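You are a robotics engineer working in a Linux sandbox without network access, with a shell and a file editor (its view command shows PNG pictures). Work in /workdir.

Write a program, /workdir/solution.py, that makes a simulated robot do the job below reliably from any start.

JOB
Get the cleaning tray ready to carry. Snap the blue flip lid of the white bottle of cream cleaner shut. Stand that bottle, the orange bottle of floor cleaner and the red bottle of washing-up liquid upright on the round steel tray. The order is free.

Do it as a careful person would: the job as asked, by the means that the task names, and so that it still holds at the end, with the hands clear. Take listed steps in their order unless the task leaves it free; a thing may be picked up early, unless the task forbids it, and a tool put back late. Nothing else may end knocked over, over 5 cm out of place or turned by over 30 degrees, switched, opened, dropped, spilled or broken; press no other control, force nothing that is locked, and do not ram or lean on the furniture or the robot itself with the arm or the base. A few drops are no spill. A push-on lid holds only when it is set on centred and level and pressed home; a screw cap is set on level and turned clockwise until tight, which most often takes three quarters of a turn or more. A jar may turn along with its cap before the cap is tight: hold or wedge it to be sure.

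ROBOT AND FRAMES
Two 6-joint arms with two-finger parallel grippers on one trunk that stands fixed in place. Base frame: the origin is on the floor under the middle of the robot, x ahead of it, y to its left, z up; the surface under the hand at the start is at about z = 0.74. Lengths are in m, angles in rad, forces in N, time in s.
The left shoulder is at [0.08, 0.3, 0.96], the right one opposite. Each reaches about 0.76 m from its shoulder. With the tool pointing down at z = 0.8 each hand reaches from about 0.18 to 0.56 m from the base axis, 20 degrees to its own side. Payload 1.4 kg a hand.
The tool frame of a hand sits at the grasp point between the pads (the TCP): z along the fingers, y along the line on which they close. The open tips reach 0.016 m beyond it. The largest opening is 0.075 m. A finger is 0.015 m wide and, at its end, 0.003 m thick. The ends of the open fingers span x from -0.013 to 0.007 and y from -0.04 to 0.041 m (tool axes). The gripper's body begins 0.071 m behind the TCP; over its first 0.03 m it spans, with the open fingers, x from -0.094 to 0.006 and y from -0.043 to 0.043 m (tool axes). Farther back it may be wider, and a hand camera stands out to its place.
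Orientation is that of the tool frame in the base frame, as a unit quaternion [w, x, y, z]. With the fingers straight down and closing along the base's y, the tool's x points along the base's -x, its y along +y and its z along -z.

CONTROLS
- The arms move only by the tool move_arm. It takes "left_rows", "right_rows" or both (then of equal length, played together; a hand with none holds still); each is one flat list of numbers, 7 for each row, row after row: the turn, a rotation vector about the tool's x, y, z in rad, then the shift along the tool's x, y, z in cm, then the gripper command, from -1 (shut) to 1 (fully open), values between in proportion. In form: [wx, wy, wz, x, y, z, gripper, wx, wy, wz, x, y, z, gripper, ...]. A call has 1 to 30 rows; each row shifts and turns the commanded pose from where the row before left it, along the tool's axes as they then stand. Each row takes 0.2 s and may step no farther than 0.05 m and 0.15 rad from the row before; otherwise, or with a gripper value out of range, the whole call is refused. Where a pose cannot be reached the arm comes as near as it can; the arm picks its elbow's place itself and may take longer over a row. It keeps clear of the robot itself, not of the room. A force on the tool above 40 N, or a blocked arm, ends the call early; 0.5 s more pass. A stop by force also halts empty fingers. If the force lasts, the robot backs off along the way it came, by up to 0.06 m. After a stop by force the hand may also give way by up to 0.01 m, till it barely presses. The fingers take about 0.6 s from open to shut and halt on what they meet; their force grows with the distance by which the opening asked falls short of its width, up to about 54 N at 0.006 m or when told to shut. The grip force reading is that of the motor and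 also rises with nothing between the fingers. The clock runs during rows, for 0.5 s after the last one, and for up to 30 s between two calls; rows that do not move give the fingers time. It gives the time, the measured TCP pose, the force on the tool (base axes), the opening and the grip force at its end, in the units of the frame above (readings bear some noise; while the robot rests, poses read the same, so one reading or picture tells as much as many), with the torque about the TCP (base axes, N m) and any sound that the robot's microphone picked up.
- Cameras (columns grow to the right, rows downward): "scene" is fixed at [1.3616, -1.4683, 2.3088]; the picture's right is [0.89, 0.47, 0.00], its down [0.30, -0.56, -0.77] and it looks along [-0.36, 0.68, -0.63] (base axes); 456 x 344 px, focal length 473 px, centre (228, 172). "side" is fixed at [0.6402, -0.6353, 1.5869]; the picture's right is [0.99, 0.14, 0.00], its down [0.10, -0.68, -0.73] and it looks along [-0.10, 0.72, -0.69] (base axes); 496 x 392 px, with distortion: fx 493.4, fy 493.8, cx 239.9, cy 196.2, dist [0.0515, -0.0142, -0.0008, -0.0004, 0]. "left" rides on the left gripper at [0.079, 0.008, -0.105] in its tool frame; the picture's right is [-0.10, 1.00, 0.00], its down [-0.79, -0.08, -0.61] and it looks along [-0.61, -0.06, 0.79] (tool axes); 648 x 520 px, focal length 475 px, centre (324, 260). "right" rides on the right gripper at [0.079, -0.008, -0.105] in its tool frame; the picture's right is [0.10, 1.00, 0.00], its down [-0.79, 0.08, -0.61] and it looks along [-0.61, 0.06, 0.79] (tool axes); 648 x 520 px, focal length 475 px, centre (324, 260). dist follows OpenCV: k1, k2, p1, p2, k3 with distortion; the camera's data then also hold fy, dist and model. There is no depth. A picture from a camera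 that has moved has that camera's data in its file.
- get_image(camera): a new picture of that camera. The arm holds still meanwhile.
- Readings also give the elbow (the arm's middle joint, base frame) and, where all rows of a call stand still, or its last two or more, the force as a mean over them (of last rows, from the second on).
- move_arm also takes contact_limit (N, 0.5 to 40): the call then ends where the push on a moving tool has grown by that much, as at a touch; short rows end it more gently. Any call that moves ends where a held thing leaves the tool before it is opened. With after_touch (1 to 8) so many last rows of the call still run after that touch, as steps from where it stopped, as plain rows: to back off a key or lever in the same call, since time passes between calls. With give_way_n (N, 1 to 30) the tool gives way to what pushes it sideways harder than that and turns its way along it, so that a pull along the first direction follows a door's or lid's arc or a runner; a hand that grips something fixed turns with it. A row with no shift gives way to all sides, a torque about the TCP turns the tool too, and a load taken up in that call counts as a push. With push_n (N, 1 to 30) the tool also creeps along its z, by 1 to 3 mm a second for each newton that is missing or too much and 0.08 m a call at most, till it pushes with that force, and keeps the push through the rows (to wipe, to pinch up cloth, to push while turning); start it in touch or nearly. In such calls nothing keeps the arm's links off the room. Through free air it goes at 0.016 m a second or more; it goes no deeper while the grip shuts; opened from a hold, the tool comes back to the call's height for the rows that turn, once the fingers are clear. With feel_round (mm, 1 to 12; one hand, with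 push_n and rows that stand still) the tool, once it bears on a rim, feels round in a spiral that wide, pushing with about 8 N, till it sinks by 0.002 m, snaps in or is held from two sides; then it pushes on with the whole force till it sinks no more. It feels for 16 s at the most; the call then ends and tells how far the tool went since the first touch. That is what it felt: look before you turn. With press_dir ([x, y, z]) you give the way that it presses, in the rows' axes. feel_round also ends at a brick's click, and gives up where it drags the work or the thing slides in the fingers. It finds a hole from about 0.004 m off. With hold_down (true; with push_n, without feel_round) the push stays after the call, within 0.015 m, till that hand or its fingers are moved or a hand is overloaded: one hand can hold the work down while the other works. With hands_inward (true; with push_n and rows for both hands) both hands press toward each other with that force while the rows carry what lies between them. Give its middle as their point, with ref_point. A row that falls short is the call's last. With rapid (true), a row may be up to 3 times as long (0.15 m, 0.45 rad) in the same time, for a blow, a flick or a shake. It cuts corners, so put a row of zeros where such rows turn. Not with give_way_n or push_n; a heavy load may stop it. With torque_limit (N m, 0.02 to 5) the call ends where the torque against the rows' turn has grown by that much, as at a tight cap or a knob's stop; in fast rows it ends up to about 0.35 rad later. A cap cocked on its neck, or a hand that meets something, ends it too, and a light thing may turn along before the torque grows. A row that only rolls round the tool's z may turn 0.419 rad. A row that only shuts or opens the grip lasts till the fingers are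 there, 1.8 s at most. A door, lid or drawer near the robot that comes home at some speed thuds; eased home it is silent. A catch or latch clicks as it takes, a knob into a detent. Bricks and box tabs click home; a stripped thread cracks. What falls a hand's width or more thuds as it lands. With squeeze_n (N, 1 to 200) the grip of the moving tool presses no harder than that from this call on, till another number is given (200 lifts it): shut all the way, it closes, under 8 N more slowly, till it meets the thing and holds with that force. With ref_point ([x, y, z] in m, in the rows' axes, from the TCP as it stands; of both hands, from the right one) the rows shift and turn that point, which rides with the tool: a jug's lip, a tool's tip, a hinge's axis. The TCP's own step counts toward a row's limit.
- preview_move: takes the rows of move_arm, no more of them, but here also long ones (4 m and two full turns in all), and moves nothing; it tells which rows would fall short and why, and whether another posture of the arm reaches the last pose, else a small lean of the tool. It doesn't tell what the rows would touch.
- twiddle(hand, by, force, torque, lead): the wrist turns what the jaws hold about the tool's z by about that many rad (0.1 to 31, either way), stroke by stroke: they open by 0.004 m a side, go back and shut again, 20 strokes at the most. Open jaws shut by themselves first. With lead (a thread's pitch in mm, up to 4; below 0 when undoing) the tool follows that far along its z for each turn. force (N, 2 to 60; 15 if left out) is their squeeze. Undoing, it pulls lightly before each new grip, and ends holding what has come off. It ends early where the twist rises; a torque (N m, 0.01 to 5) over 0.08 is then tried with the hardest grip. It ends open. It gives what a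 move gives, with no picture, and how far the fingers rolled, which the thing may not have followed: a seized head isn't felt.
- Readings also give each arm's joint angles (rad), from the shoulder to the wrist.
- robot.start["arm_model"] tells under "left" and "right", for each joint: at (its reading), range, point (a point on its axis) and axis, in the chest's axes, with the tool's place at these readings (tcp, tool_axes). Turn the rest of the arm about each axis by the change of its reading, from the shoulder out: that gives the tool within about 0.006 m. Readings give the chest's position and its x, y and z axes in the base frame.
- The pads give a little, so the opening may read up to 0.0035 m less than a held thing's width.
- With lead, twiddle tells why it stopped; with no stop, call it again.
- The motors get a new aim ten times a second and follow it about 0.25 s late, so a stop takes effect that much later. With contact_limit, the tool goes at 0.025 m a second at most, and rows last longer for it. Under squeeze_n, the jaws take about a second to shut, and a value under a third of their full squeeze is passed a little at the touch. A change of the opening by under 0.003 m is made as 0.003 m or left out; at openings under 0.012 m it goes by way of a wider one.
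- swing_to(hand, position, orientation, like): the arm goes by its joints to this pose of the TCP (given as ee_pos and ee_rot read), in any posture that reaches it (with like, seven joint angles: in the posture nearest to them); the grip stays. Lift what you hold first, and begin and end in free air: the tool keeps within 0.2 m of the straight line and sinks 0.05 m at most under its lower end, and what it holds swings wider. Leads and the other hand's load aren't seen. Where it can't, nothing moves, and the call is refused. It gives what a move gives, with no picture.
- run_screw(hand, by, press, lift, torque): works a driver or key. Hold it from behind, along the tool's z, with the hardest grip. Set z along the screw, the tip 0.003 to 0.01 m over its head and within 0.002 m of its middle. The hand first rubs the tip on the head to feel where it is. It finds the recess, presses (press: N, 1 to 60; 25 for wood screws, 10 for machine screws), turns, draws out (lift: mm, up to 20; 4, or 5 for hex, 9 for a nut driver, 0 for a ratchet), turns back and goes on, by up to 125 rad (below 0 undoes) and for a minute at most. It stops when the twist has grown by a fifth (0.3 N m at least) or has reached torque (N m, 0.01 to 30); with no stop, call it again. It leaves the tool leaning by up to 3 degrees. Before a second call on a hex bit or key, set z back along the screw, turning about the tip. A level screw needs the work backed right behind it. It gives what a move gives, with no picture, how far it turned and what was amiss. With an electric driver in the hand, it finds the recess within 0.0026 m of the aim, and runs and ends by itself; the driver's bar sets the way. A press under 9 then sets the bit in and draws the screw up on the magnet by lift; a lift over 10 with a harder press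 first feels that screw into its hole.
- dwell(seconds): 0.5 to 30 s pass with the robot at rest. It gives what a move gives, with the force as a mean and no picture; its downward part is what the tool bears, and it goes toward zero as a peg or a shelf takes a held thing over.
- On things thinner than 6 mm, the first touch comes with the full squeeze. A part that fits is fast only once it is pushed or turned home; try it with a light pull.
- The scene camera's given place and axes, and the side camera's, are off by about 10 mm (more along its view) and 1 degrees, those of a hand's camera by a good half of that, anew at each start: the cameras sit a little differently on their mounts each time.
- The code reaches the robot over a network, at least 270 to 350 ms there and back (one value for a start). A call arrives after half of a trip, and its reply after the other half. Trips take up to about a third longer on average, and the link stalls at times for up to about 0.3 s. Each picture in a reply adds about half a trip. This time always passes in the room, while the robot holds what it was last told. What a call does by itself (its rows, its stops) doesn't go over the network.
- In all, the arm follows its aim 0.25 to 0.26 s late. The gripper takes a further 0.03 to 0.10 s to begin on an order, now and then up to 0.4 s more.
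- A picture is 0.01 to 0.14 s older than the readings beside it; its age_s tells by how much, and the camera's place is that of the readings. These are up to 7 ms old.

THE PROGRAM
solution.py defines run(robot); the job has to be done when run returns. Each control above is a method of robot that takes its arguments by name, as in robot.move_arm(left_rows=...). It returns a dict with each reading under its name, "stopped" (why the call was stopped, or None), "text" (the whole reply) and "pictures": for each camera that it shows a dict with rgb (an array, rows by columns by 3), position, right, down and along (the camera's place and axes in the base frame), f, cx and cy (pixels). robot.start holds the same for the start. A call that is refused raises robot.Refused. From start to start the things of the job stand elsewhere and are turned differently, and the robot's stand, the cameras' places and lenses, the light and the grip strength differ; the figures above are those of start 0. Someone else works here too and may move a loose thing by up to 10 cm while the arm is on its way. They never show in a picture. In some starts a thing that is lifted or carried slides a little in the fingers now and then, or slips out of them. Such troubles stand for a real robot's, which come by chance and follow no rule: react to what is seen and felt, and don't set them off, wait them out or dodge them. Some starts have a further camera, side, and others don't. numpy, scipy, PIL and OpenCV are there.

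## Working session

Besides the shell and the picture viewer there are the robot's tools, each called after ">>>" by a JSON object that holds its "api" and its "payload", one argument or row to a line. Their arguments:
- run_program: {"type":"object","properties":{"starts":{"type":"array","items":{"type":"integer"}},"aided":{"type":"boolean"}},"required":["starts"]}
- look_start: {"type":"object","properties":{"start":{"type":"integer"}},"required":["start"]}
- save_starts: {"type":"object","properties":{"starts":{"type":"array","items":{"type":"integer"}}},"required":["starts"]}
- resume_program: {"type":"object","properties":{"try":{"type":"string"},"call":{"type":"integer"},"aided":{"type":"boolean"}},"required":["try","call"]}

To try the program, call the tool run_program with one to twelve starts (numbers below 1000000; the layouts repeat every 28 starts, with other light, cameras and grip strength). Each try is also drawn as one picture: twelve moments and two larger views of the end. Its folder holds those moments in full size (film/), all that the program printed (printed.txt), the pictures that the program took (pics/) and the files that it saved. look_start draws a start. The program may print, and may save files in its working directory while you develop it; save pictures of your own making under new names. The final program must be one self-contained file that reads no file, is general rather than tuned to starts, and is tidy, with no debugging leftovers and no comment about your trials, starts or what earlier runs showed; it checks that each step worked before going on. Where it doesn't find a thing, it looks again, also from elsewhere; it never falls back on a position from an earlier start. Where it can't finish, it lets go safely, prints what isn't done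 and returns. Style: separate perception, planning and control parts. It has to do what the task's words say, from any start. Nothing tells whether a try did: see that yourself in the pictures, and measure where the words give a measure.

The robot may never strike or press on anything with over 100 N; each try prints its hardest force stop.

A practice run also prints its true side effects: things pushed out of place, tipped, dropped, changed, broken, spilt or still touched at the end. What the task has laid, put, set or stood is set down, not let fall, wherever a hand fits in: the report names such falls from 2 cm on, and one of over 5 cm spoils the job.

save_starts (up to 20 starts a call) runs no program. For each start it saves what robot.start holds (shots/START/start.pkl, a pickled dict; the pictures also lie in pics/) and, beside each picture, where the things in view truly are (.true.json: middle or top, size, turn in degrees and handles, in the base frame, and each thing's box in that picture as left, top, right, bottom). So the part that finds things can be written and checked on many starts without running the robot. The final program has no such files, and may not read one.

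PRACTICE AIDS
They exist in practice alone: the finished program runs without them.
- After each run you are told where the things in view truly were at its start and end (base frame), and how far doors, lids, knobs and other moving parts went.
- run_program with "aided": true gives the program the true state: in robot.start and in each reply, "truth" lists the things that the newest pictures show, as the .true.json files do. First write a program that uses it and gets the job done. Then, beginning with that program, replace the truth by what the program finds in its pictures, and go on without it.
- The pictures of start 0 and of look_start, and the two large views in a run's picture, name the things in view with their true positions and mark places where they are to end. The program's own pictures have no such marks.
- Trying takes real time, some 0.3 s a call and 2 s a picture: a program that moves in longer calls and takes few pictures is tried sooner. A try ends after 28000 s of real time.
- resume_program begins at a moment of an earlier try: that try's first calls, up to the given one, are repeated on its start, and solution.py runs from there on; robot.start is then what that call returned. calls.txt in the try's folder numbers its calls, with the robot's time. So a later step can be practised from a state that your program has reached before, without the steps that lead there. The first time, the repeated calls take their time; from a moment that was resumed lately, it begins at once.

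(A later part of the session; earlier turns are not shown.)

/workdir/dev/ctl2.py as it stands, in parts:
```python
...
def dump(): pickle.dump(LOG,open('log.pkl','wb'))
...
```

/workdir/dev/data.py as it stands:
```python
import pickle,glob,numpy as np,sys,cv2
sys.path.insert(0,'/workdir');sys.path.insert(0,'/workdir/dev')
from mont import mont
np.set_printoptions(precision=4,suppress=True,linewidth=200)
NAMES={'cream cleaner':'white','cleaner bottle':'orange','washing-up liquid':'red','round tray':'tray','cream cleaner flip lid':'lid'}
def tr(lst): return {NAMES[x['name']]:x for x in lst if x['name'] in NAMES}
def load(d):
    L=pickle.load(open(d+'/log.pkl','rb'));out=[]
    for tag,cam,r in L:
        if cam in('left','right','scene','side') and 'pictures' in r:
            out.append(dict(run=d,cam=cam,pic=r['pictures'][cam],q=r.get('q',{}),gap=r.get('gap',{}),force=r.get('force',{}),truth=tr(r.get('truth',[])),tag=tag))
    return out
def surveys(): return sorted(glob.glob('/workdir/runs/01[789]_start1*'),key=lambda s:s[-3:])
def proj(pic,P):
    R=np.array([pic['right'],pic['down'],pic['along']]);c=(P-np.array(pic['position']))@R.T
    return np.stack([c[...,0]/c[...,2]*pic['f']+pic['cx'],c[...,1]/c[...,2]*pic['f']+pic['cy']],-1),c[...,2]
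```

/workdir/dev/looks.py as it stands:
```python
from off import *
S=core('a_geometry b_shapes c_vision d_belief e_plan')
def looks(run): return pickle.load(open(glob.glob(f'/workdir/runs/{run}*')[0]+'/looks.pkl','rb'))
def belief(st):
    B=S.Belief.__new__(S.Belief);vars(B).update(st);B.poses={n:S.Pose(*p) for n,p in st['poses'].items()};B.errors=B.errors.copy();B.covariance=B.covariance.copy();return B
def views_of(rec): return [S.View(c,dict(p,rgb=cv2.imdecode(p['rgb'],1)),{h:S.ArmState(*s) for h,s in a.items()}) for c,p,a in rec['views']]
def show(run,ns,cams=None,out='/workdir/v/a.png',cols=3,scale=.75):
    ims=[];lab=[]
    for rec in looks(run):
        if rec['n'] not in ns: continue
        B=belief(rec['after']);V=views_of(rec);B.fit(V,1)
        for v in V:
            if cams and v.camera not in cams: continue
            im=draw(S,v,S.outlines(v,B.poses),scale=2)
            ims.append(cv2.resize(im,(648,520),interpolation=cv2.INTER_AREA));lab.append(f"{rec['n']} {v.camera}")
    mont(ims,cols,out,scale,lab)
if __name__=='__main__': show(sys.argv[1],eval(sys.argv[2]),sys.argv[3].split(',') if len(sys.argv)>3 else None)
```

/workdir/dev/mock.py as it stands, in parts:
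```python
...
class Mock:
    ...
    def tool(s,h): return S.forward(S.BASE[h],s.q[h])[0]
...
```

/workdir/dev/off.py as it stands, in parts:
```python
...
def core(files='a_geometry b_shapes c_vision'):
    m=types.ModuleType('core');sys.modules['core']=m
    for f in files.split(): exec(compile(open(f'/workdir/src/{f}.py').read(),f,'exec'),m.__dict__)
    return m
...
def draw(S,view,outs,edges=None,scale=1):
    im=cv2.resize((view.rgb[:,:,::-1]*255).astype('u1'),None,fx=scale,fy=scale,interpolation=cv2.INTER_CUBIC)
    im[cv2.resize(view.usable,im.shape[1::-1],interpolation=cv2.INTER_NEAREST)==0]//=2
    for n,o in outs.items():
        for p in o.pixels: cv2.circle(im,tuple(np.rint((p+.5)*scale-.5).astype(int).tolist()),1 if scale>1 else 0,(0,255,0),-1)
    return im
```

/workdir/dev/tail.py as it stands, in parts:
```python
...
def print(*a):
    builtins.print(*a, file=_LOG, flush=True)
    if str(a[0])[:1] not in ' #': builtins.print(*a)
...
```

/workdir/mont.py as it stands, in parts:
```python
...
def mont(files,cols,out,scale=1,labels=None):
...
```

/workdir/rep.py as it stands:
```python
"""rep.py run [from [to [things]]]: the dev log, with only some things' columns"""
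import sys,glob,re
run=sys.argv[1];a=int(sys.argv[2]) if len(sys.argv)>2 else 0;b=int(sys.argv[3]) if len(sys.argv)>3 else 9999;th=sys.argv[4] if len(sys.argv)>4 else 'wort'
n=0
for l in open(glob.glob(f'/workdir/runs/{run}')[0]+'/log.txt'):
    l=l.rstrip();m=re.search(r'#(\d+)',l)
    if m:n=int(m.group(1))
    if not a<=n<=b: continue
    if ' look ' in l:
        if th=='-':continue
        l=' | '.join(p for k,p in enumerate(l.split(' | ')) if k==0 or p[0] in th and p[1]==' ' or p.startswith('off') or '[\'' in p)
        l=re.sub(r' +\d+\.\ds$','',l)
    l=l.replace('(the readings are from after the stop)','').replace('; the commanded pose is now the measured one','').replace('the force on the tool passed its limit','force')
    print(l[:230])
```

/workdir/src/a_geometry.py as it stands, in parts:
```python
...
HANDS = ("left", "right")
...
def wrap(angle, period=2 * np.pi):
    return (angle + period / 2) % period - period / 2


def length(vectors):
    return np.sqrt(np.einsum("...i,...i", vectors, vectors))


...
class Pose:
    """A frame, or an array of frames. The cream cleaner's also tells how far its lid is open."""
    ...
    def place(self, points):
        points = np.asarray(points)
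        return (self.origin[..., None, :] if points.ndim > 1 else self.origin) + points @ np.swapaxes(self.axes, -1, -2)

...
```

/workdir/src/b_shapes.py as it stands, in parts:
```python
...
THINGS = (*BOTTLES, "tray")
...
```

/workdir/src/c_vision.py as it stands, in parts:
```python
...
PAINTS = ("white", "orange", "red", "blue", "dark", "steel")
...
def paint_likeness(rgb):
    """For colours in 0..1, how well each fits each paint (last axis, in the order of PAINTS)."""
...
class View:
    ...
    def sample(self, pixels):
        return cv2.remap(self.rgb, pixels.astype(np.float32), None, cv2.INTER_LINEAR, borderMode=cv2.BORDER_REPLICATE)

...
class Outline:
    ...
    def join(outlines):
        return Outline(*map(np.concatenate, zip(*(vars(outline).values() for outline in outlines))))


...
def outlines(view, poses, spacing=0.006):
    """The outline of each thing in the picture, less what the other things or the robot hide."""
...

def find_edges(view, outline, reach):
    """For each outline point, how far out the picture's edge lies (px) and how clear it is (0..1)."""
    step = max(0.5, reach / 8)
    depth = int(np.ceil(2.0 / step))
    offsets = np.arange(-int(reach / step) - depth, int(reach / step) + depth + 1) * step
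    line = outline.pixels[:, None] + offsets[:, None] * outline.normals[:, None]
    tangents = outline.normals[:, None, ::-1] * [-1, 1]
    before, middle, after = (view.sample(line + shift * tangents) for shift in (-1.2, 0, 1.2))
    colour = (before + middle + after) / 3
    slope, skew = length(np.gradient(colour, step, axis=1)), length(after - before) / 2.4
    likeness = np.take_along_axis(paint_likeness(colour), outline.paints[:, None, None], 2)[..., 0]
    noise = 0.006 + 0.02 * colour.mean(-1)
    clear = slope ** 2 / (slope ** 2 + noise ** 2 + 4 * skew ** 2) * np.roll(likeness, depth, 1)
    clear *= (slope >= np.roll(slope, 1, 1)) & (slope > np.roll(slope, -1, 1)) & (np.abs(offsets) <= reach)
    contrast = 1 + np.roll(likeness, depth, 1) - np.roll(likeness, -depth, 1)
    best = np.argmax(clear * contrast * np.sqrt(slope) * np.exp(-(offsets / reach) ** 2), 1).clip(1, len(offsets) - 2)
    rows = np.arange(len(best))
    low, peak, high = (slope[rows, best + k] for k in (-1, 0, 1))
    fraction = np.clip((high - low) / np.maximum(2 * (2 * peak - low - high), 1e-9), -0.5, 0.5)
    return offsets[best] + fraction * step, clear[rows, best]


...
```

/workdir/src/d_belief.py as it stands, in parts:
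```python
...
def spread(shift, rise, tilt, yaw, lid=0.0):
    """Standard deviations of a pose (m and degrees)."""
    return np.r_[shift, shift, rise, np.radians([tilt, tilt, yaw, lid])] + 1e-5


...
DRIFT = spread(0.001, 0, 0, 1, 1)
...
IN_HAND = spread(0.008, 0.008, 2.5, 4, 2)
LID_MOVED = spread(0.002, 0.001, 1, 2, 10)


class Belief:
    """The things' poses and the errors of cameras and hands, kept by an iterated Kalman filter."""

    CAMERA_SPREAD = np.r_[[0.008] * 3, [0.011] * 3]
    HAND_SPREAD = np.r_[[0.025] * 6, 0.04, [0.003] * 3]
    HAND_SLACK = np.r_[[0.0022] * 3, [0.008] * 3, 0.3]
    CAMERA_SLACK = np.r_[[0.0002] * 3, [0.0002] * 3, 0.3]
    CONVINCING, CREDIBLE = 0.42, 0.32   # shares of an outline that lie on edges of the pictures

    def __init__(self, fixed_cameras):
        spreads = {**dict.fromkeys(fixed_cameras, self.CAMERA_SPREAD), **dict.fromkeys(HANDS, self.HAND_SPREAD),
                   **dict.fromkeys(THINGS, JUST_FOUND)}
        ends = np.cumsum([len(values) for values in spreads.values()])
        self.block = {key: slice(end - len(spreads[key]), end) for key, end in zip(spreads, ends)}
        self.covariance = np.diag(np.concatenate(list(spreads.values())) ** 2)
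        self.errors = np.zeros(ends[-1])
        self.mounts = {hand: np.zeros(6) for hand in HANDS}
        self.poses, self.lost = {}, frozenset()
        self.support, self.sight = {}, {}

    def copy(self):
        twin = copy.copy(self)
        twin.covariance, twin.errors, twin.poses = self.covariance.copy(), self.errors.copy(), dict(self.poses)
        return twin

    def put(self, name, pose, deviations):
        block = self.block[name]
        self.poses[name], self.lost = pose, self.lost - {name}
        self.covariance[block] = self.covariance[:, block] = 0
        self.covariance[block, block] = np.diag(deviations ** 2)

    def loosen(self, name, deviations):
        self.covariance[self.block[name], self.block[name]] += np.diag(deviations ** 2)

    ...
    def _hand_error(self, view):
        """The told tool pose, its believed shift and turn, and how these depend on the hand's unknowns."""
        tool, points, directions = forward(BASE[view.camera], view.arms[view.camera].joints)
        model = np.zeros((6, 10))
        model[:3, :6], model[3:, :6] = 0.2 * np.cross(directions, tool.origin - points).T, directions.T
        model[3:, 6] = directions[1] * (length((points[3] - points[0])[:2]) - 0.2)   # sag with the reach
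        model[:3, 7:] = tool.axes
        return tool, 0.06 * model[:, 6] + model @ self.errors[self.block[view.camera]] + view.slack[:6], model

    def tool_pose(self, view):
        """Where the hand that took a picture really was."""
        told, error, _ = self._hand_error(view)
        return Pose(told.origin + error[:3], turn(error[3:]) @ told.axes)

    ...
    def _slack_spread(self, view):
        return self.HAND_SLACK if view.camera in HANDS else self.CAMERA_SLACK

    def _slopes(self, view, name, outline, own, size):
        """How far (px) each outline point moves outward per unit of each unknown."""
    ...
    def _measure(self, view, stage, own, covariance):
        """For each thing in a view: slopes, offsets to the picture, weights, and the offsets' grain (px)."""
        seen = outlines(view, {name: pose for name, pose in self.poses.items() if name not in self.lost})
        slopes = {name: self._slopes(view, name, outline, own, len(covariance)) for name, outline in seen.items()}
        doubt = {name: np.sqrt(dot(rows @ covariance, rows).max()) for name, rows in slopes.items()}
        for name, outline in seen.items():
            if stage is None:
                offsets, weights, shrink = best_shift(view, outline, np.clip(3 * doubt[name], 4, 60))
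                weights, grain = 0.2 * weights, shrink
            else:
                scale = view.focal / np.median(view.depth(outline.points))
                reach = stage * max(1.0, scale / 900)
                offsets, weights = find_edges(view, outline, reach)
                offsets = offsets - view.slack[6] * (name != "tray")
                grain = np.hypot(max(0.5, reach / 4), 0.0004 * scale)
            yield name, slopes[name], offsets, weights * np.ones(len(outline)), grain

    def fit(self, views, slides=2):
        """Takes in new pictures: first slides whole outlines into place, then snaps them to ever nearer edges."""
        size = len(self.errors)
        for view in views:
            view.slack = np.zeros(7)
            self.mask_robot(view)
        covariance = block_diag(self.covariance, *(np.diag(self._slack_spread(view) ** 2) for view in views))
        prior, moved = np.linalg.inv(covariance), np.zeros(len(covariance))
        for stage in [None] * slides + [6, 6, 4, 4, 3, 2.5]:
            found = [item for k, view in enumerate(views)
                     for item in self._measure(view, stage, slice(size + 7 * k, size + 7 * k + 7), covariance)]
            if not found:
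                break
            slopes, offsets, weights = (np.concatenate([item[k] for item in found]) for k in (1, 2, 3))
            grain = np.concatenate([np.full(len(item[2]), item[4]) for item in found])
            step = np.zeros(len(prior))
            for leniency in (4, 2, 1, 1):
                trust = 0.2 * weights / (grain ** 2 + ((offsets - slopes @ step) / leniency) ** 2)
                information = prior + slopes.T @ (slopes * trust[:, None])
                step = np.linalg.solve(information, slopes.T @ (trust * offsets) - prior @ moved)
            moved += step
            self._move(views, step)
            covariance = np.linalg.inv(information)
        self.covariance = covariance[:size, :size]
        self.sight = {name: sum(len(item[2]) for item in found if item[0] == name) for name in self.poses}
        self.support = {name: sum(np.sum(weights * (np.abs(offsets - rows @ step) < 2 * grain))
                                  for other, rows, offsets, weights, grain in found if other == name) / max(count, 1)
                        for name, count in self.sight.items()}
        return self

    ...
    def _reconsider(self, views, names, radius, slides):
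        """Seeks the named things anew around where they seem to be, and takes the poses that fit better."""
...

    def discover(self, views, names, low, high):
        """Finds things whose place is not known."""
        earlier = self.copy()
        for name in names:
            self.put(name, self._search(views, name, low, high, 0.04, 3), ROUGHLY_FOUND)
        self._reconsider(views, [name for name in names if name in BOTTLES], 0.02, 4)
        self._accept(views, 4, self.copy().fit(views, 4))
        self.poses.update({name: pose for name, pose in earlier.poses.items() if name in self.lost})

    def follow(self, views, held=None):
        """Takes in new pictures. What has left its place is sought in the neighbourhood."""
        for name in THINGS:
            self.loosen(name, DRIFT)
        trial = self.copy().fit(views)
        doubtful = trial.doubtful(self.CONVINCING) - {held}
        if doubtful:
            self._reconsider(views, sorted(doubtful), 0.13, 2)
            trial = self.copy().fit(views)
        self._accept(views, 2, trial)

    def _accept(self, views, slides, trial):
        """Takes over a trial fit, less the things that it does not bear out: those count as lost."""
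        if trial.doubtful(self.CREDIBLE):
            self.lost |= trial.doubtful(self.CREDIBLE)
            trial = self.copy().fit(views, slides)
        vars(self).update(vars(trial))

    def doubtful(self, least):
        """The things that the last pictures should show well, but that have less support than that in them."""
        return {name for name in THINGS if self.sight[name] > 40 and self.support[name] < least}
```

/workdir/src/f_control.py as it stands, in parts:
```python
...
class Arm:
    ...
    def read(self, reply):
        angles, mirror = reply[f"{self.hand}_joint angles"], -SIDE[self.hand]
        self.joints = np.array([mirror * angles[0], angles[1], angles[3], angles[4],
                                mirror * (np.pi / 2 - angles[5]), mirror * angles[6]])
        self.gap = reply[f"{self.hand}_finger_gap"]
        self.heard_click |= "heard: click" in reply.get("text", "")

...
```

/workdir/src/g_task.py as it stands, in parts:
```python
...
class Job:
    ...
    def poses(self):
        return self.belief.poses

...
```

```bash
cd /workdir && python rep.py 029_start24 100 260 w | cut -c1-200 | head -60
```

```text
  #102 look sdr | w s0.69/356 2,-4,-0 y-1 L61/61 | off [0 2 2]
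  #111 look sdr | w s0.71/362 2,-4,-1 y-2 L32/32 | off [ 0 -1  2]
  #118 look sdr | w s0.72/296 2,-4,-0 y-2 L7/10 | off [-2  0  0]
  f 0 tip [0. 0. 0.] centre [ 2.4 -3.9  0.2] tilt 0 lid 9.6 [0.2 0.8 0.9]
  f 2 tip [ 0.4  1.1 -3.8] centre [ 2.4 -3.9  0.2] tilt 0 lid 4.9 [3.8 0.9 1.9]
  f 4 tip [ 0.3  2.6 -6.8] centre [ 2.4 -3.9  0.2] tilt 0 lid 4.6 [2.1 0.4 5. ]
  f 6 tip [-0.   3.7 -6.4] centre [ 2.4 -3.9  0.2] tilt 0 lid 4.4 [-7.   0.3  7. ]
  f 8 tip [ 0.1  5.3 -8.5] centre [ 2.4 -3.9  0.2] tilt 0 lid 4.2 [8.3 0.8 6.7]
  f 10 tip [  0.1   7.2 -10.8] centre [ 2.4 -3.9  0.2] tilt 0 lid 4.1 [-2.3  0.7  9.9]
  f 12 tip [ -0.3  12.9 -14.1] centre [ 2.4 -3.9  0.2] tilt 0 lid 4.2 [ 7.6  0.7 10.2]
  f 14 tip [ -0.3  14.3 -14.6] centre [ 2.4 -3.9  0.2] tilt 0 lid 4.2 [ 5.1  1.1 13.6]
  f 16 tip [ -0.8  18.7 -17. ] centre [ 2.4 -3.9  0.2] tilt 0 lid 4.3 [ 6.9  2.3 14.1]
  f 18 tip [  0.3  20.7 -19.8] centre [ 2.4 -3.9  0.2] tilt 0 lid 4.3 [-1.8  1.9 17.2]
  f 20 tip [  0.6  23.5 -23.1] centre [ 2.4 -3.9  0.2] tilt 0 lid 4.6 [ 3.   1.3 18.4]
   #151 !! ['stopped (right hand): the arm was blocked (hand on something outside)']
Trouble: the right arm met with resistance.
  #158 look sdlr | w s0.76/382 2,-4,-0 y-1 L5/5 | off [2 1 4]
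#158 t=156 withdraw
  #168 look sdlr | w s0.71/378 2,-4,-0 y-1 L5/5
#168 t=166 shut_lid
   plan_press ['right', 0.2, 0.27, 0.18] 0s
  #179 look sdlr | w s0.70/298 2,-4,-0 y-1 L5/5 | off [1 0 0]
  #185 look sdr | w s0.72/200 2,-4,-0 y-1 L5/5 | off [ 1 -1  7]
  #192 look sdr | w s0.77/327 2,-5,-0 y-1 L4/5 | off [ 1  1 -3]
  #201 look sdr | w s0.72/291 2,-5,0 y-1 L2/5 | off [-2 -1  1]
  f 0 tip [0. 0. 0.] centre [ 2.4 -4.7 -0.1] tilt 0 lid 5.1 [ 4.8  0.5 -1.1]
  f 2 tip [ 1.3 -0.3 -4.4] centre [ 2.4 -4.7 -0.1] tilt 0 lid 5.0 [-2.  -0.7  2.2]
  f 4 tip [ 1.7  0.5 -6.5] centre [ 2.4 -4.7 -0.1] tilt 0 lid 4.7 [-4.2 -0.8  5.1]
  f 6 tip [ 1.3  2.2 -6.8] centre [ 2.4 -4.7 -0.1] tilt 0 lid 4.5 [-4.5 -0.   6.4]
  f 7 tip [ 1.6  4.3 -8.8] centre [ 2.4 -4.7 -0.1] tilt 0 lid 4.4 [7.4 1.2 5.4]
  f 9 tip [  2.   5. -11.] centre [ 2.4 -4.7 -0.1] tilt 0 lid 4.2 [3.1 0.2 8.8]
  f 11 tip [  2.5   8.2 -12.3] centre [ 2.4 -4.7 -0.1] tilt 0 lid 4.3 [-0.3 -0.4  9.9]
  f 13 tip [  2.2  13.  -15. ] centre [ 2.4 -4.7 -0.1] tilt 0 lid 4.4 [ 7.2  1.3 11.6]
  f 15 tip [  1.2  14.4 -15.8] centre [ 2.4 -4.7 -0.1] tilt 0 lid 4.3 [-4.8  0.1 13.8]
  f 17 tip [  1.6  15.9 -17.3] centre [ 2.4 -4.7 -0.1] tilt 0 lid 4.4 [-0.5  0.5 14.1]
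  f 19 tip [  1.9  19.7 -21.6] centre [ 2.4 -4.7 -0.1] tilt 0 lid 4.5 [-1.8  1.5 16.7]
  f 20 tip [  2.2  21.3 -21.8] centre [ 2.4 -4.7 -0.1] tilt 0 lid 4.6 [-5.3  0.4 19.6]
   #237 !! ['stopped (right hand): the arm was blocked (hand on something outside)']
Trouble: the right arm met with resistance.
  #244 look sdlr | w s0.75/391 2,-5,-0 y-1 L3/5 | off [1 1 3]
#244 t=226 withdraw
  #255 look sdlr | w s0.71/386 2,-5,-0 y-1 L3/5
#255 t=236 shut_lid
   plan_press ['right', 0.2, 0.27, 0.18] 0s
```

```bash
cd /workdir && python rep.py 029_start20 190 360 wr | cut -c1-220 | head -70
```

```text
  #194 look sdl | w s0.66/250 -2,-5,0 y1 L3/5 | r s0.56/248 -1,-3,0 y-2 | off [-1 -1 -2]
  f 0 tip [0. 0. 0.] centre [ 0.4  4.8 -0.4] tilt 0 lid 5.1 [1.9 0.3 1. ]
  f 2 tip [ 1.1  3.  -0.2] centre [ 0.4  4.8 -0.4] tilt 0 lid 4.9 [-2.   1.6  0.7]
  f 4 tip [ 0.   2.1 -0.8] centre [ 0.4  4.8 -0.4] tilt 0 lid 4.6 [-3.4  0.4  2.7]
  f 6 tip [ 0.4  2.4 -1.6] centre [ 0.4  4.8 -0.4] tilt 0 lid 4.4 [-6.7  1.9  3.5]
  f 8 tip [-0.   5.3 -3.8] centre [ 0.4  4.8 -0.4] tilt 0 lid 4.2 [-4.9  1.4  5.5]
  f 10 tip [-2.3  5.6 -4.2] centre [ 0.4  4.8 -0.4] tilt 0 lid 4.1 [ 2.6 -0.7 10.4]
  f 12 tip [-3.   7.6 -5.4] centre [ 0.4  4.8 -0.4] tilt 0 lid 4.0 [ 1.6  0.6 11.3]
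  f 14 tip [-3.6  9.3 -6.9] centre [ 0.4  4.8 -0.4] tilt 0 lid 3.8 [ 0.5  0.7 14.2]
  f 16 tip [-3.  11.  -7.5] centre [ 0.4  4.8 -0.4] tilt 0 lid 3.8 [-2.6  2.1 14.9]
  f 18 tip [-2.8 13.5 -9.2] centre [ 0.4  4.8 -0.4] tilt 0 lid 3.9 [-3.8  1.9 16.4]
  f 20 tip [ -3.6  14.9 -12.2] centre [ 0.4  4.8 -0.4] tilt 0 lid 3.9 [-0.7  1.5 19.1]
  f 22 tip [ -4.1  17.2 -13.1] centre [ 0.4  4.8 -0.4] tilt 0 lid 4.0 [ 2.5  1.1 22.6]
  f 24 tip [ -5.8  19.7 -19.4] centre [ 0.4  4.8 -0.4] tilt 0 lid 4.2 [-1.8  1.4 21.7]
   #233 !! ['stopped (left hand): the arm was blocked (hand on something outside)']
Trouble: the left arm met with resistance.
  #240 look sdlr | w s0.70/242 -1,-4,1 y0 L4/5 | r s0.55/315 -1,-3,0 y-1 | off [-2 -2  0]
#240 t=257 withdraw
  #250 look sdlr | w s0.76/304 -1,-4,1 y-0 L4/5 | r s0.58/408 -1,-3,0 y-0
#250 t=268 shut_lid
   plan_press ['left', -0.45, 0.64, 0.04] 0s
  #261 look sdlr | w s0.73/361 -2,-4,1 y-0 L3/5 | r s0.61/364 -1,-3,0 y-1 | off [3 2 1]
  #267 look sdl | w s0.76/266 -1,-4,1 y-0 L4/5 | r s0.57/246 -0,-3,0 y-1 | off [ 0  1 -1]
  #273 look sdl | w s0.70/313 -1,-4,1 y-0 L4/5 | r s0.56/247 -0,-3,0 y-1 | off [ 1 -1 -2]
  #282 look sdl | w s0.69/309 -1,-5,1 y0 L2/5 | r s0.56/248 -0,-3,0 y-1 | off [0 0 0]
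  f 0 tip [0. 0. 0.] centre [ 0.1  4.8 -0.9] tilt 0 lid 5.2 [-1.9  0.6 -1.9]
  f 2 tip [-0.9  1.  -1.1] centre [ 0.1  4.8 -0.9] tilt 0 lid 5.0 [ 6.5 -2.8  2.9]
  f 4 tip [-1.3  1.1 -1.9] centre [ 0.1  4.8 -0.9] tilt 0 lid 4.7 [ 6.6 -2.4  5.1]
  f 6 tip [-2.1  2.1 -3.9] centre [ 0.1  4.8 -0.9] tilt 0 lid 4.5 [ 2.8 -1.   4.2]
  f 8 tip [-2.2  3.7 -4.4] centre [ 0.1  4.8 -0.9] tilt 0 lid 4.3 [-0.8  1.   6. ]
  f 10 tip [-2.8  6.6 -6.2] centre [ 0.1  4.8 -0.9] tilt 0 lid 4.2 [-5.5  1.9  6.9]
  f 12 tip [-5.1  7.8 -8.1] centre [ 0.1  4.8 -0.9] tilt 0 lid 4.1 [ 1.5 -0.5 11.1]
  f 14 tip [-6.   9.9 -8.6] centre [ 0.1  4.8 -0.9] tilt 0 lid 4.1 [ 2.5 -0.7 13.3]
  f 16 tip [-7.3 11.  -9. ] centre [ 0.1  4.8 -0.9] tilt 0 lid 4.1 [ 2.6 -0.2 14.8]
  f 18 tip [ -7.2  14.2 -11.5] centre [ 0.1  4.8 -0.9] tilt 0 lid 4.2 [-0.1  1.3 17.2]
  f 20 tip [ -9.1  16.2 -14.6] centre [ 0.1  4.8 -0.9] tilt 0 lid 4.2 [-3.   1.6 16.8]
  f 22 tip [ -9.7  19.7 -15.7] centre [ 0.1  4.8 -0.9] tilt 0 lid 4.5 [-1.3  3.5 19.9]
  f 24 tip [ -9.1  23.2 -19.9] centre [ 0.1  4.8 -0.9] tilt 0 lid 4.8 [ 1.9  2.  23.1]
   #321 !! ['stopped (left hand): force at 97 N ']
Trouble: the left arm met with resistance.
  #328 look sdlr | w s0.74/261 -1,-4,1 y-1 L2/5 | r s0.00/0 3,-67,87 y-12 t0/90 | off [ 2 -3  3] ['red']
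#328 t=336 withdraw
  #339 look sdlr | w s0.76/310 -1,-4,1 y-1 L2/5 | r s0.00/0 3,-67,87 y-12 t0/90 | t s0.86/534 2,-5,-1 ['red']
#339 t=350 survey
Trouble: not found: red.
```

```bash
cd /workdir && ls runs/029_start20/pics | sed -n '60,75p'; cat runs/029_start20/pics/$(ls runs/029_start20/pics | grep json | sed -n 70p) | head -c 900; cat dev/off.py | head -40
```

```text
100_scene.png
101_side.json
101_side.png
102_left.json
102_left.png
103_right.json
103_right.png
106_scene.json
106_scene.png
107_side.json
107_side.png
108_left.json
108_left.png
109_right.json
109_right.png
115_scene.json
{"position": [0.9431, 1.0072, 1.7533], "right": [-0.9257, 0.3784, 0.0], "down": [0.2479, 0.6064, -0.7556], "along": [-0.2859, -0.6994, -0.6551], "f": 436.7, "cx": 228.0, "cy": 172.0, "age_s": 0.036}from data import *
import types
def core(files='a_geometry b_shapes c_vision'):
    m=types.ModuleType('core');sys.modules['core']=m
    for f in files.split(): exec(compile(open(f'/workdir/src/{f}.py').read(),f,'exec'),m.__dict__)
    return m
def truth_poses(S,T):
    P={}
    for n in S.THINGS:
        if n not in T: continue
        t=T[n]
        if t['tilt']>0: continue
        P[n]=S.Pose.standing([*t['centre'][:2],t['foot_top_z'][0]],np.radians(t['yaw']),np.radians(T['lid']['now']) if n=='white' and 'lid' in T else 0)
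    return P
def draw(S,view,outs,edges=None,scale=1):
    im=cv2.resize((view.rgb[:,:,::-1]*255).astype('u1'),None,fx=scale,fy=scale,interpolation=cv2.INTER_CUBIC)
    im[cv2.resize(view.usable,im.shape[1::-1],interpolation=cv2.INTER_NEAREST)==0]//=2
    for n,o in outs.items():
        for p in o.pixels: cv2.circle(im,tuple(np.rint((p+.5)*scale-.5).astype(int).tolist()),1 if scale>1 else 0,(0,255,0),-1)
    return im
```

```bash
cd /workdir && cp src/d_belief.py dev/d_old.py && python - <<'EOF'
p='src/d_belief.py';s=open(p).read()
s=s.replace("""LID_MOVED = spread(0.002, 0.001, 1, 2, 10)
""","""LID_MOVED = spread(0.002, 0.001, 1, 2, 10)

# A hand's error: lasting offsets of its joints, its sag and its tool, then a shift and a turn that change with the posture.
POSTURE_SPREAD = np.r_[[0.004] * 3, [0.012] * 3]
HAND_SPREAD = np.r_[[0.025] * 6, 0.04, [0.003] * 3, POSTURE_SPREAD]
HAND_BENT = np.r_[np.zeros(10), POSTURE_SPREAD]
""")
s=s.replace("""    HAND_SPREAD = np.r_[[0.025] * 6, 0.04, [0.003] * 3]
    HAND_SLACK = np.r_[[0.0022] * 3, [0.008] * 3, 0.3]
""","""    HAND_SLACK = np.r_[[0.002] * 3, [0.007] * 3, 0.3]
""").replace("self.HAND_SPREAD","HAND_SPREAD")
s=s.replace("""        self.poses, self.lost = {}, frozenset()
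""","""        self.poses, self.lost, self.postures = {}, frozenset(), dict.fromkeys(HANDS, 0.0)
""")
s=s.replace("""        model = np.zeros((6, 10))
""","""        model = np.zeros((6, len(HAND_SPREAD)))
""").replace("""        model[:3, 7:] = tool.axes
""","""        model[:3, 7:10] = model[:3, 10:13] = model[3:, 13:] = tool.axes
""")
s=s.replace("""    def tool_pose(self, view):
""","""    def _take_postures(self, arms):
        \"\"\"Lets the changing part of each hand's error fade, the more the farther its arm has moved.\"\"\"
        for hand, state in arms.items():
            kept, part = np.exp(-0.7 * length(state.joints - self.postures[hand])), slice(self.block[hand].stop - 6, self.block[hand].stop)
            self.errors[part] *= kept
            self.covariance[part] *= kept
            self.covariance[:, part] *= kept
            self.loosen(hand, np.sqrt(1 - kept ** 2) * HAND_BENT)
        self.postures = {hand: state.joints for hand, state in arms.items()}

    def tool_pose(self, view):
""")
s=s.replace("""            yield name, slopes[name], offsets,""","""            yield (name, view.camera), slopes[name], offsets,""")
old=s[s.index("        self.sight = {name: sum("):s.index("        return self\n\n    # -- searching")]
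s=s.replace(old,"""        self.sight = {key: sum(len(item[2]) for item in found if key in item[0]) for key in self.block}
        self.support = {key: sum(np.sum(weights * (np.abs(offsets - rows @ step) < 2 * grain))
                                 for keys, rows, offsets, weights, grain in found if key in keys) / max(count, 1)
                        for key, count in self.sight.items()}
""")
s=s.replace("""        earlier = self.copy()
        for name in names:""","""        earlier = self.copy()
        self._take_postures(views[-1].arms)
        for name in names:""")
s=s.replace("""            self.loosen(name, DRIFT)
        trial = self.copy().fit(views)
        doubtful = trial.doubtful(self.CONVINCING) - {held}
        if doubtful:
            self._reconsider(views, sorted(doubtful), 0.13, 2)
            trial = self.copy().fit(views)
""","""            self.loosen(name, DRIFT)
        self._take_postures(views[0].arms)
        trial = self.copy().fit(views)
        doubtful = trial.doubtful(THINGS, self.CONVINCING) - {held}
        if doubtful:
            self._reconsider(views, sorted(doubtful), 0.13, 2)
            trial = self.copy().fit(views)
        for hand in sorted(trial.doubtful(HANDS, self.SURE)):
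            rival = self.copy()
            rival.loosen(hand, 2 * HAND_BENT)
            if rival.fit(views, 3).support[hand] > trial.support[hand] + 0.06:
                self.loosen(hand, 2 * HAND_BENT)
                trial = rival
""")
s=s.replace("""        if trial.doubtful(self.CREDIBLE):
            self.lost |= trial.doubtful(self.CREDIBLE)
""","""        if trial.doubtful(THINGS, self.CREDIBLE):
            self.lost |= trial.doubtful(THINGS, self.CREDIBLE)
""")
s=s.replace("""    def doubtful(self, least):
        \"\"\"The things that the last pictures should show well, but that have less support than that in them.\"\"\"
        return {name for name in THINGS if self.sight[name] > 40 and self.support[name] < least}""","""    def doubtful(self, keys, least):
        \"\"\"Those of the things or cameras that should have shown much in the last pictures, but have too little support.\"\"\"
        return {key for key in keys if self.sight[key] > 40 and self.support[key] < least}""")
s=s.replace("CONVINCING, CREDIBLE = 0.42, 0.32 ","SURE, CONVINCING, CREDIBLE = 0.55, 0.42, 0.32 ")
open(p,'w').write(s)
EOF
cat > dev/replay.py <<'EOF'
"""sequential replay of recorded looks with the current Belief: replay.py part parts '[runs]' [v]"""
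from looks import *
import time
from dataclasses import replace
MID={'white':.1027,'orange':.124,'red':.1125,'tray':.023}
def replay(run,upto=9999,verbose=False):
    R=looks(run);fixed=tuple(k for k in R[0]['belief']['block'] if k in('scene','side'))
    B=S.Belief(fixed);prev=None;errs=[];weak=[];alarms=[];hs=[];t0=time.time()
    for rec in R:
        if rec['n']>upto:break
        st=rec['belief'];B.mounts=dict(st['mounts']);held=None
        if prev:
            for n,p in st['poses'].items():
                b=st['block'][n];c0,c1=prev['covariance'],st['covariance']
                if np.array_equal(c0[b,b],c1[b,b]): continue
                if not c1[b,:b.start].any(): B.put(n,S.Pose(*p),np.sqrt(np.diag(c1[b,b])))
                else: B.poses[n]=replace(B.poses[n],lid=min(B.poses[n].lid,p[2]));B.loosen(n,np.sqrt(np.maximum(np.diag(c1[b,b]-c0[b,b]),0)))
        V=views_of(rec);before=dict(B.poses)
        if rec['kind']=='discover': B.discover(V,*rec['args'])
        else:
            held=rec['args'][0];B.follow(V,*rec['args'])
            mv=[n for n,p in B.poses.items() if n!=held and(n in B.lost or S.length(p.origin-before[n].origin)>.012 or n!='tray' and abs(S.wrap(p.yaw-before[n].yaw))>.25)]
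            if mv: alarms.append((rec['n'],mv))
            for h in S.HANDS:
                if B.sight.get(h,0)>40:
                    hs.append(B.support[h])
                    if B.support[h]<.45: weak.append((rec['n'],h[0],round(B.support[h],2),B.sight[h]))
        row=''
        for n,p in B.poses.items():
            t=rec['truth'].get(n)
            if t and n not in B.lost: e=(p.place([0,0,MID[n]])-t['centre'])*1000;errs.append(e);row+=f' | {n[0]} {B.support[n]:.2f} {e.round().astype(int)}'
        if verbose: print(rec['n'],''.join(v.camera[:2] for v in V)[:8],row,*(f'{h[0]} {B.support[h]:.2f}/{B.sight[h]}' for h in S.HANDS if B.sight.get(h)))
        prev=rec['after']
    e=np.array(errs);print(run,'rms',np.sqrt((e**2).mean(0)).round(1),'max',np.abs(e).max(0).round(),'hand sup %.2f'%np.mean(hs or[0]),'weak',weak,'alarms',alarms,'%.0fs'%(time.time()-t0),flush=True)
    return B
if __name__=='__main__':
    k,m=int(sys.argv[1]),int(sys.argv[2])
    for a in eval(sys.argv[3])[k::m]: replay(*(a if isinstance(a,tuple) else (a,)),verbose=len(sys.argv)>4)
EOF
cat dev/par.sh; cd dev; ./par.sh replay.py "[('028_start19',490),('028_start21',510),('028_start14',260),'028_start13','028_start16','028_start17','028_start18','028_start23']"
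```

```text
#!/bin/bash
cd /workdir/dev; f=$1; shift
OMP_NUM_THREADS=1 python $f 0 2 "$@" > /tmp/a.txt 2>&1 & OMP_NUM_THREADS=1 python $f 1 2 "$@" > /tmp/b.txt 2>&1; wait; sort -s -k1,1 /tmp/a.txt /tmp/b.txt
028_start13 rms [2.4 4.9 0.8] max [4. 7. 2.] hand sup 0.67 weak [] alarms [] 39s
028_start14 rms [0.9 1.6 0.6] max [2. 3. 2.] hand sup 0.69 weak [] alarms [] 29s
028_start16 rms [2.7 4.  0.6] max [5. 6. 2.] hand sup 0.67 weak [(226, 'l', np.float64(0.34), 69), (299, 'l', np.float64(0.38), 74), (307, 'l', np.float64(0.4), 79), (315, 'l', np.float64(0.43), 85), (330, 'l', np.float64(0.38), 84), (338, 'l', np.float64(0.35), 87), (503, 'l', np.float64(0.21), 69), (508, 'l', np.float64(0.41), 106)] alarms [] 47s
028_start17 rms [1.2 1.6 0.6] max [3. 3. 3.] hand sup 0.65 weak [(221, 'r', np.float64(0.34), 61), (228, 'r', np.float64(0.28), 64), (236, 'r', np.float64(0.32), 61), (244, 'r', np.float64(0.41), 63), (343, 'r', np.float64(0.43), 104), (358, 'r', np.float64(0.39), 140), (366, 'r', np.float64(0.41), 138)] alarms [] 41s
028_start18 rms [6.3 1.1 0.8] max [12.  3.  2.] hand sup 0.58 weak [(252, 'l', np.float64(0.36), 91), (321, 'l', np.float64(0.36), 93), (440, 'l', np.float64(0.32), 134), (440, 'r', np.float64(0.44), 84)] alarms [] 51s
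028_start19 rms [5.4 1.  1.2] max [8. 3. 3.] hand sup 0.62 weak [(190, 'l', np.float64(0.36), 92), (196, 'l', np.float64(0.44), 87), (313, 'l', np.float64(0.43), 87), (381, 'r', np.float64(0.21), 78), (386, 'r', np.float64(0.34), 108), (393, 'r', np.float64(0.41), 79), (471, 'r', np.float64(0.4), 72), (476, 'r', np.float64(0.38), 106), (481, 'r', np.float64(0.36), 98), (488, 'r', np.float64(0.35), 82)] alarms [] 56s
028_start21 rms [8.4 3.4 0.6] max [13.  6.  2.] hand sup 0.63 weak [] alarms [] 46s
028_start23 rms [2.5 1.6 0.7] max [4. 4. 2.] hand sup 0.63 weak [(296, 'l', np.float64(0.44), 77), (311, 'l', np.float64(0.41), 106), (319, 'l', np.float64(0.38), 116), (327, 'l', np.float64(0.43), 106), (335, 'l', np.float64(0.43), 97), (439, 'l', np.float64(0.4), 159), (447, 'l', np.float64(0.38), 171), (453, 'l', np.float64(0.34), 180), (461, 'l', np.float64(0.4), 168)] alarms [] 47s
```

```bash
cd /workdir/dev; cat > t29.py <<'EOF'
from replay import *
import replay as RP
def overlays(items):
    ims=[];lab=[]
    for run,ns in items:
        f=S.Belief.follow;recs=iter([r for r in looks(run) if r['kind']=='follow'])
        def g(self,V,*a):
            rec=next(recs);f(self,V,*a)
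            for v in V:
                if (rec['n'],v.camera[0]) in ns and v.camera in S.HANDS:
                    im=draw(S,v,S.outlines(v,self.poses),scale=2)
                    ims.append(cv2.resize(im,(648,520),interpolation=cv2.INTER_AREA));lab.append(f"{run[4:]} {rec['n']} {v.camera} {self.support[v.camera]:.2f}")
                    pickle.dump((RP.S.Belief.copy(self).__dict__|dict(poses={n:(p.origin,p.axes,p.lid) for n,p in self.poses.items()}),rec),open(f'/tmp/st_{run}_{rec["n"]}.pkl','wb'))
        S.Belief.follow=g;replay(run,max(n for n,_ in ns));S.Belief.follow=f
    mont(ims,3,'/workdir/v/a.png',.75,lab)
if __name__=='__main__': overlays(eval(sys.argv[1]))
EOF
python t29.py "[('028_start19',[(381,'r'),(386,'r'),(476,'r')]),('028_start16',[(226,'l'),(503,'l')]),('028_start17',[(228,'r')])]"
```

```text
028_start19 rms [5.3 0.9 1.2] max [8. 3. 3.] hand sup 0.63 weak [(190, 'l', np.float64(0.36), 92), (196, 'l', np.float64(0.44), 87), (313, 'l', np.float64(0.43), 87), (381, 'r', np.float64(0.21), 78), (386, 'r', np.float64(0.34), 108), (393, 'r', np.float64(0.41), 79), (471, 'r', np.float64(0.4), 72), (476, 'r', np.float64(0.38), 106)] alarms [] 52s
028_start16 rms [2.4 3.8 0.6] max [5. 6. 2.] hand sup 0.68 weak [(226, 'l', np.float64(0.34), 69), (299, 'l', np.float64(0.38), 74), (307, 'l', np.float64(0.4), 79), (315, 'l', np.float64(0.43), 85), (330, 'l', np.float64(0.38), 84), (338, 'l', np.float64(0.35), 87), (503, 'l', np.float64(0.21), 69)] alarms [] 42s
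028_start17 rms [0.9 1.1 0.5] max [2. 3. 3.] hand sup 0.69 weak [(221, 'r', np.float64(0.34), 61), (228, 'r', np.float64(0.28), 64)] alarms [] 27s
```

View /workdir/v/a.png

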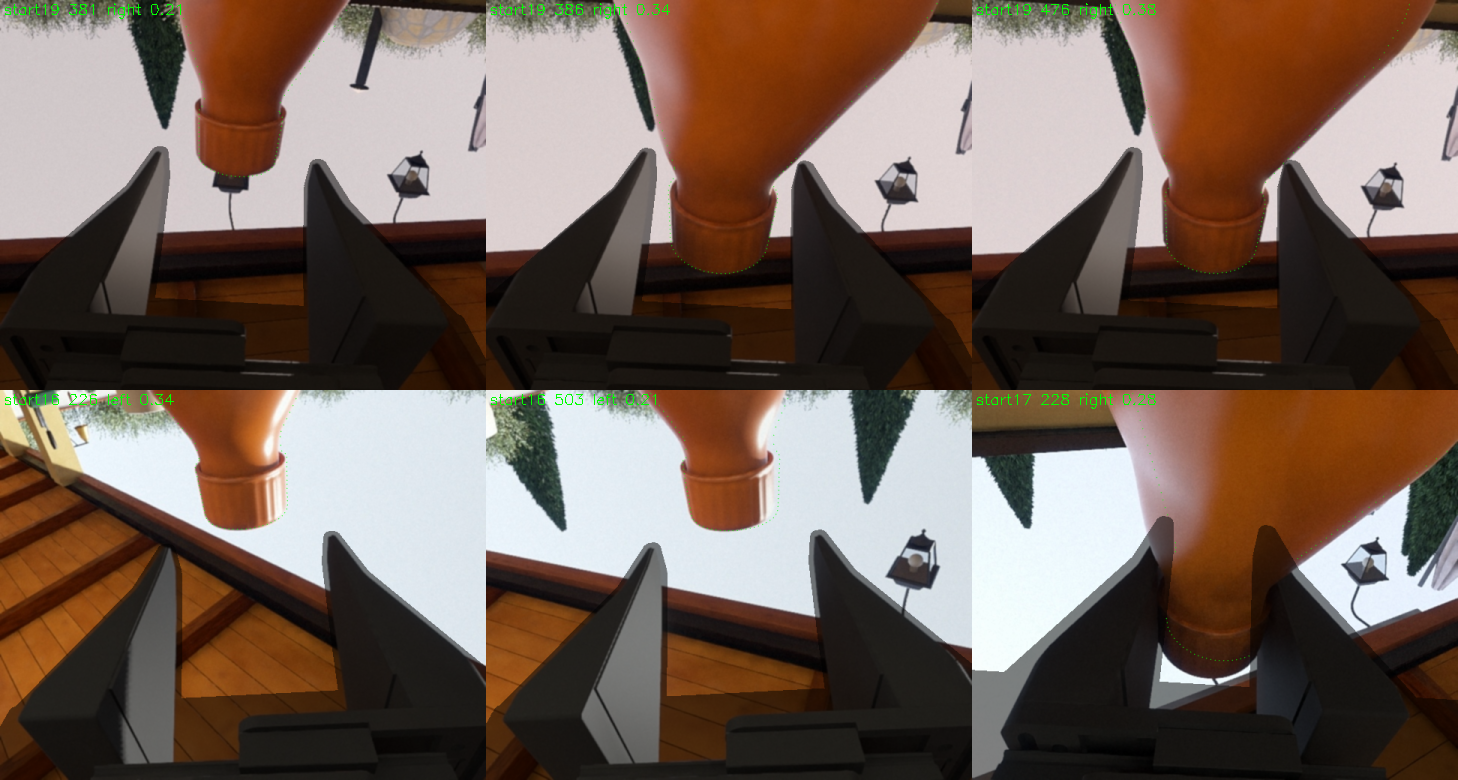

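```bash
cd /workdir/dev; cat > t30.py <<'EOF'
from looks import *
np.set_printoptions(precision=2,suppress=True,linewidth=200)
# colour statistics inside the outline in close hand views, by depth in px
import collections
acc=collections.defaultdict(list)
for run in sorted(glob.glob('/workdir/runs/02[78]*')):
    run=run.split('/')[-1]
    for rec in looks(run):
        if len(rec['views'])!=1: continue
        B=belief(rec['after']) if False else None
        st=rec['after'];D=core('a_geometry b_shapes c_vision') if False else None
        v=views_of(rec)[0]
        n=max((k for k in S.BOTTLES if k in st['sight']),key=lambda k:st['sight'][k])
        if st['support'][n]<.3: continue
        B=S.Belief(tuple(k for k in st['block'] if k in('scene','side')));B.mounts=st['mounts'];B.errors[B.block[v.camera]][:10]=st['errors'][st['block'][v.camera]]
        for k,p in st['poses'].items(): B.put(k,S.Pose(*p),S.spread(.001,.001,.3,1,1))
        B.covariance[B.block[v.camera],B.block[v.camera]]*=.1
        B.fit([v]);o=S.outlines(v,B.poses).get(n)
        if o is None: continue
        for d in (2,5,9):
            c=v.sample((o.pixels-d*o.normals)[None]);h=cv2.cvtColor(c,cv2.COLOR_RGB2HSV)[0];h[:,0]=S.wrap(h[:,0]-90,360)+90
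            L=S.paint_likeness(c)[0][np.arange(len(o)),o.paints]
            for p in set(o.paints): acc[n,S.PAINTS[p],d].append(np.c_[h,L][o.paints==p])
for k in sorted(acc):
    a=np.vstack(acc[k]);print(k,len(acc[k]),'hue',np.percentile(a[:,0],[3,10,25,50,90]).round(),'sat',np.percentile(a[:,1],[3,10,25,50,90]),'val',np.percentile(a[:,2],[3,25,50,90]),'like %.2f'%a[:,3].mean())
EOF
python t30.py
```

```text
('orange', 'orange', 2) 23 hue [-2.  9. 16. 21. 28.] sat [0.04 0.18 0.45 0.68 0.93] val [0.28 0.39 0.5  0.95] like 0.71
('orange', 'orange', 5) 23 hue [ 4. 12. 17. 22. 27.] sat [0.05 0.25 0.57 0.74 0.93] val [0.29 0.38 0.48 0.94] like 0.78
('orange', 'orange', 9) 23 hue [ 5. 14. 19. 22. 27.] sat [0.06 0.31 0.65 0.81 0.94] val [0.29 0.38 0.47 0.93] like 0.83
('red', 'red', 2) 28 hue [-29. -16.  -9.   0.  12.] sat [0.04 0.14 0.28 0.43 0.76] val [0.34 0.45 0.62 0.86] like 0.50
('red', 'red', 5) 28 hue [-20. -12.  -7.   1.   9.] sat [0.09 0.25 0.39 0.61 0.83] val [0.34 0.42 0.59 0.82] like 0.70
('red', 'red', 9) 28 hue [-15. -10.  -4.   1.   7.] sat [0.07 0.27 0.45 0.71 0.86] val [0.34 0.41 0.57 0.79] like 0.76
('red', 'white', 2) 28 hue [-19.  -1.   4.  26.  52.] sat [0.02 0.03 0.1  0.18 0.86] val [0.26 0.4  0.48 0.71] like 0.73
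('red', 'white', 5) 28 hue [-6.  1.  5. 29. 46.] sat [0.02 0.09 0.16 0.24 0.86] val [0.23 0.39 0.47 0.68] like 0.71
('red', 'white', 9) 28 hue [-3.  2.  5. 29. 44.] sat [0.05 0.13 0.19 0.25 0.86] val [0.29 0.4  0.47 0.68] like 0.68
('white', 'blue', 2) 23 hue [-72. -13.  30. 218. 240.] sat [0.06 0.11 0.19 0.28 0.49] val [0.1  0.18 0.3  0.61] like 0.41
('white', 'blue', 5) 23 hue [ 19.  29.  42. 218. 229.] sat [0.07 0.11 0.2  0.41 0.65] val [0.1  0.18 0.28 0.59] like 0.61
('white', 'blue', 9) 23 hue [ 19.  28.  41. 217. 225.] sat [0.05 0.1  0.17 0.45 0.7 ] val [0.1  0.19 0.29 0.57] like 0.60
('white', 'white', 2) 23 hue [ 1. 23. 27. 33. 96.] sat [0.   0.01 0.04 0.21 0.37] val [0.3  0.49 0.63 0.99] like 0.90
('white', 'white', 5) 23 hue [ 0. 23. 29. 34. 95.] sat [0.   0.01 0.03 0.2  0.31] val [0.33 0.52 0.63 1.  ] like 0.97
('white', 'white', 9) 23 hue [ 0. 23. 30. 35. 95.] sat [0.   0.01 0.04 0.18 0.3 ] val [0.32 0.5  0.63 1.  ] like 0.99
```

```bash
cd /workdir && python - <<'EOF'
p='src/c_vision.py';s=open(p).read()
s=s.replace('''def find_edges(view, outline, reach):
    """For each outline point, how far out the picture's edge lies (px) and how clear it is (0..1)."""
    step = max(0.5, reach / 8)
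    depth = int(np.ceil(2.0 / step))
    offsets = np.arange(-int(reach / step) - depth, int(reach / step) + depth + 1) * step
''','''def find_edges(view, outline, reach, sheen=0.0):
    """For each outline point, how far out the picture's edge lies (px) and how clear it is (0..1).
    A glossy rim may hide the paint over the width of its sheen (px)."""
    step = max(0.5, reach / 8)
    depth, deeper = (int(np.ceil(max(2.0, width) / step)) for width in (0, sheen))
    offsets = np.arange(-int(reach / step) - deeper, int(reach / step) + depth + 1) * step
''')
s=s.replace('''    clear = slope ** 2 / (slope ** 2 + noise ** 2 + 4 * skew ** 2) * np.roll(likeness, depth, 1)
''','''    painted = np.maximum(np.roll(likeness, depth, 1), 0.85 * np.roll(likeness, deeper, 1))
    clear = slope ** 2 / (slope ** 2 + noise ** 2 + 4 * skew ** 2) * painted
''')
open(p,'w').write(s)
p='src/d_belief.py';s=open(p).read()
s=s.replace("find_edges(view, outline, reach)","find_edges(view, outline, reach, 0.004 * scale)")
open(p,'w').write(s)
EOF
sed -i 's/round(B.support\[h\],2)/round(float(B.support[h]),2)/' dev/replay.py
cd dev; ./par.sh replay.py "[('028_start19',490),('028_start21',510),('028_start14',260),'028_start13','028_start16','028_start17','028_start18','028_start23']"
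```

```text
028_start13 rms [2.6 4.9 0.8] max [4. 6. 2.] hand sup 0.72 weak [] alarms [] 36s
028_start14 rms [0.8 1.8 0.6] max [2. 4. 1.] hand sup 0.75 weak [] alarms [] 28s
028_start16 rms [2.5 3.8 0.6] max [5. 6. 2.] hand sup 0.71 weak [(330, 'l', 0.42, 82), (338, 'l', 0.4, 85)] alarms [] 45s
028_start17 rms [1.2 1.6 0.6] max [3. 3. 3.] hand sup 0.70 weak [] alarms [] 37s
028_start18 rms [6.3 1.1 0.8] max [12.  3.  2.] hand sup 0.63 weak [(440, 'l', 0.4, 132)] alarms [] 45s
028_start19 rms [5.4 1.  1.2] max [8. 3. 2.] hand sup 0.68 weak [(190, 'l', 0.45, 93)] alarms [] 50s
028_start21 rms [8.1 3.2 0.6] max [13.  5.  3.] hand sup 0.67 weak [] alarms [] 44s
028_start23 rms [2.5 1.5 0.7] max [4. 3. 1.] hand sup 0.66 weak [(424, 'l', 0.43, 75), (439, 'l', 0.41, 160), (447, 'l', 0.4, 166), (453, 'l', 0.36, 181), (461, 'l', 0.42, 171)] alarms [] 44s
```

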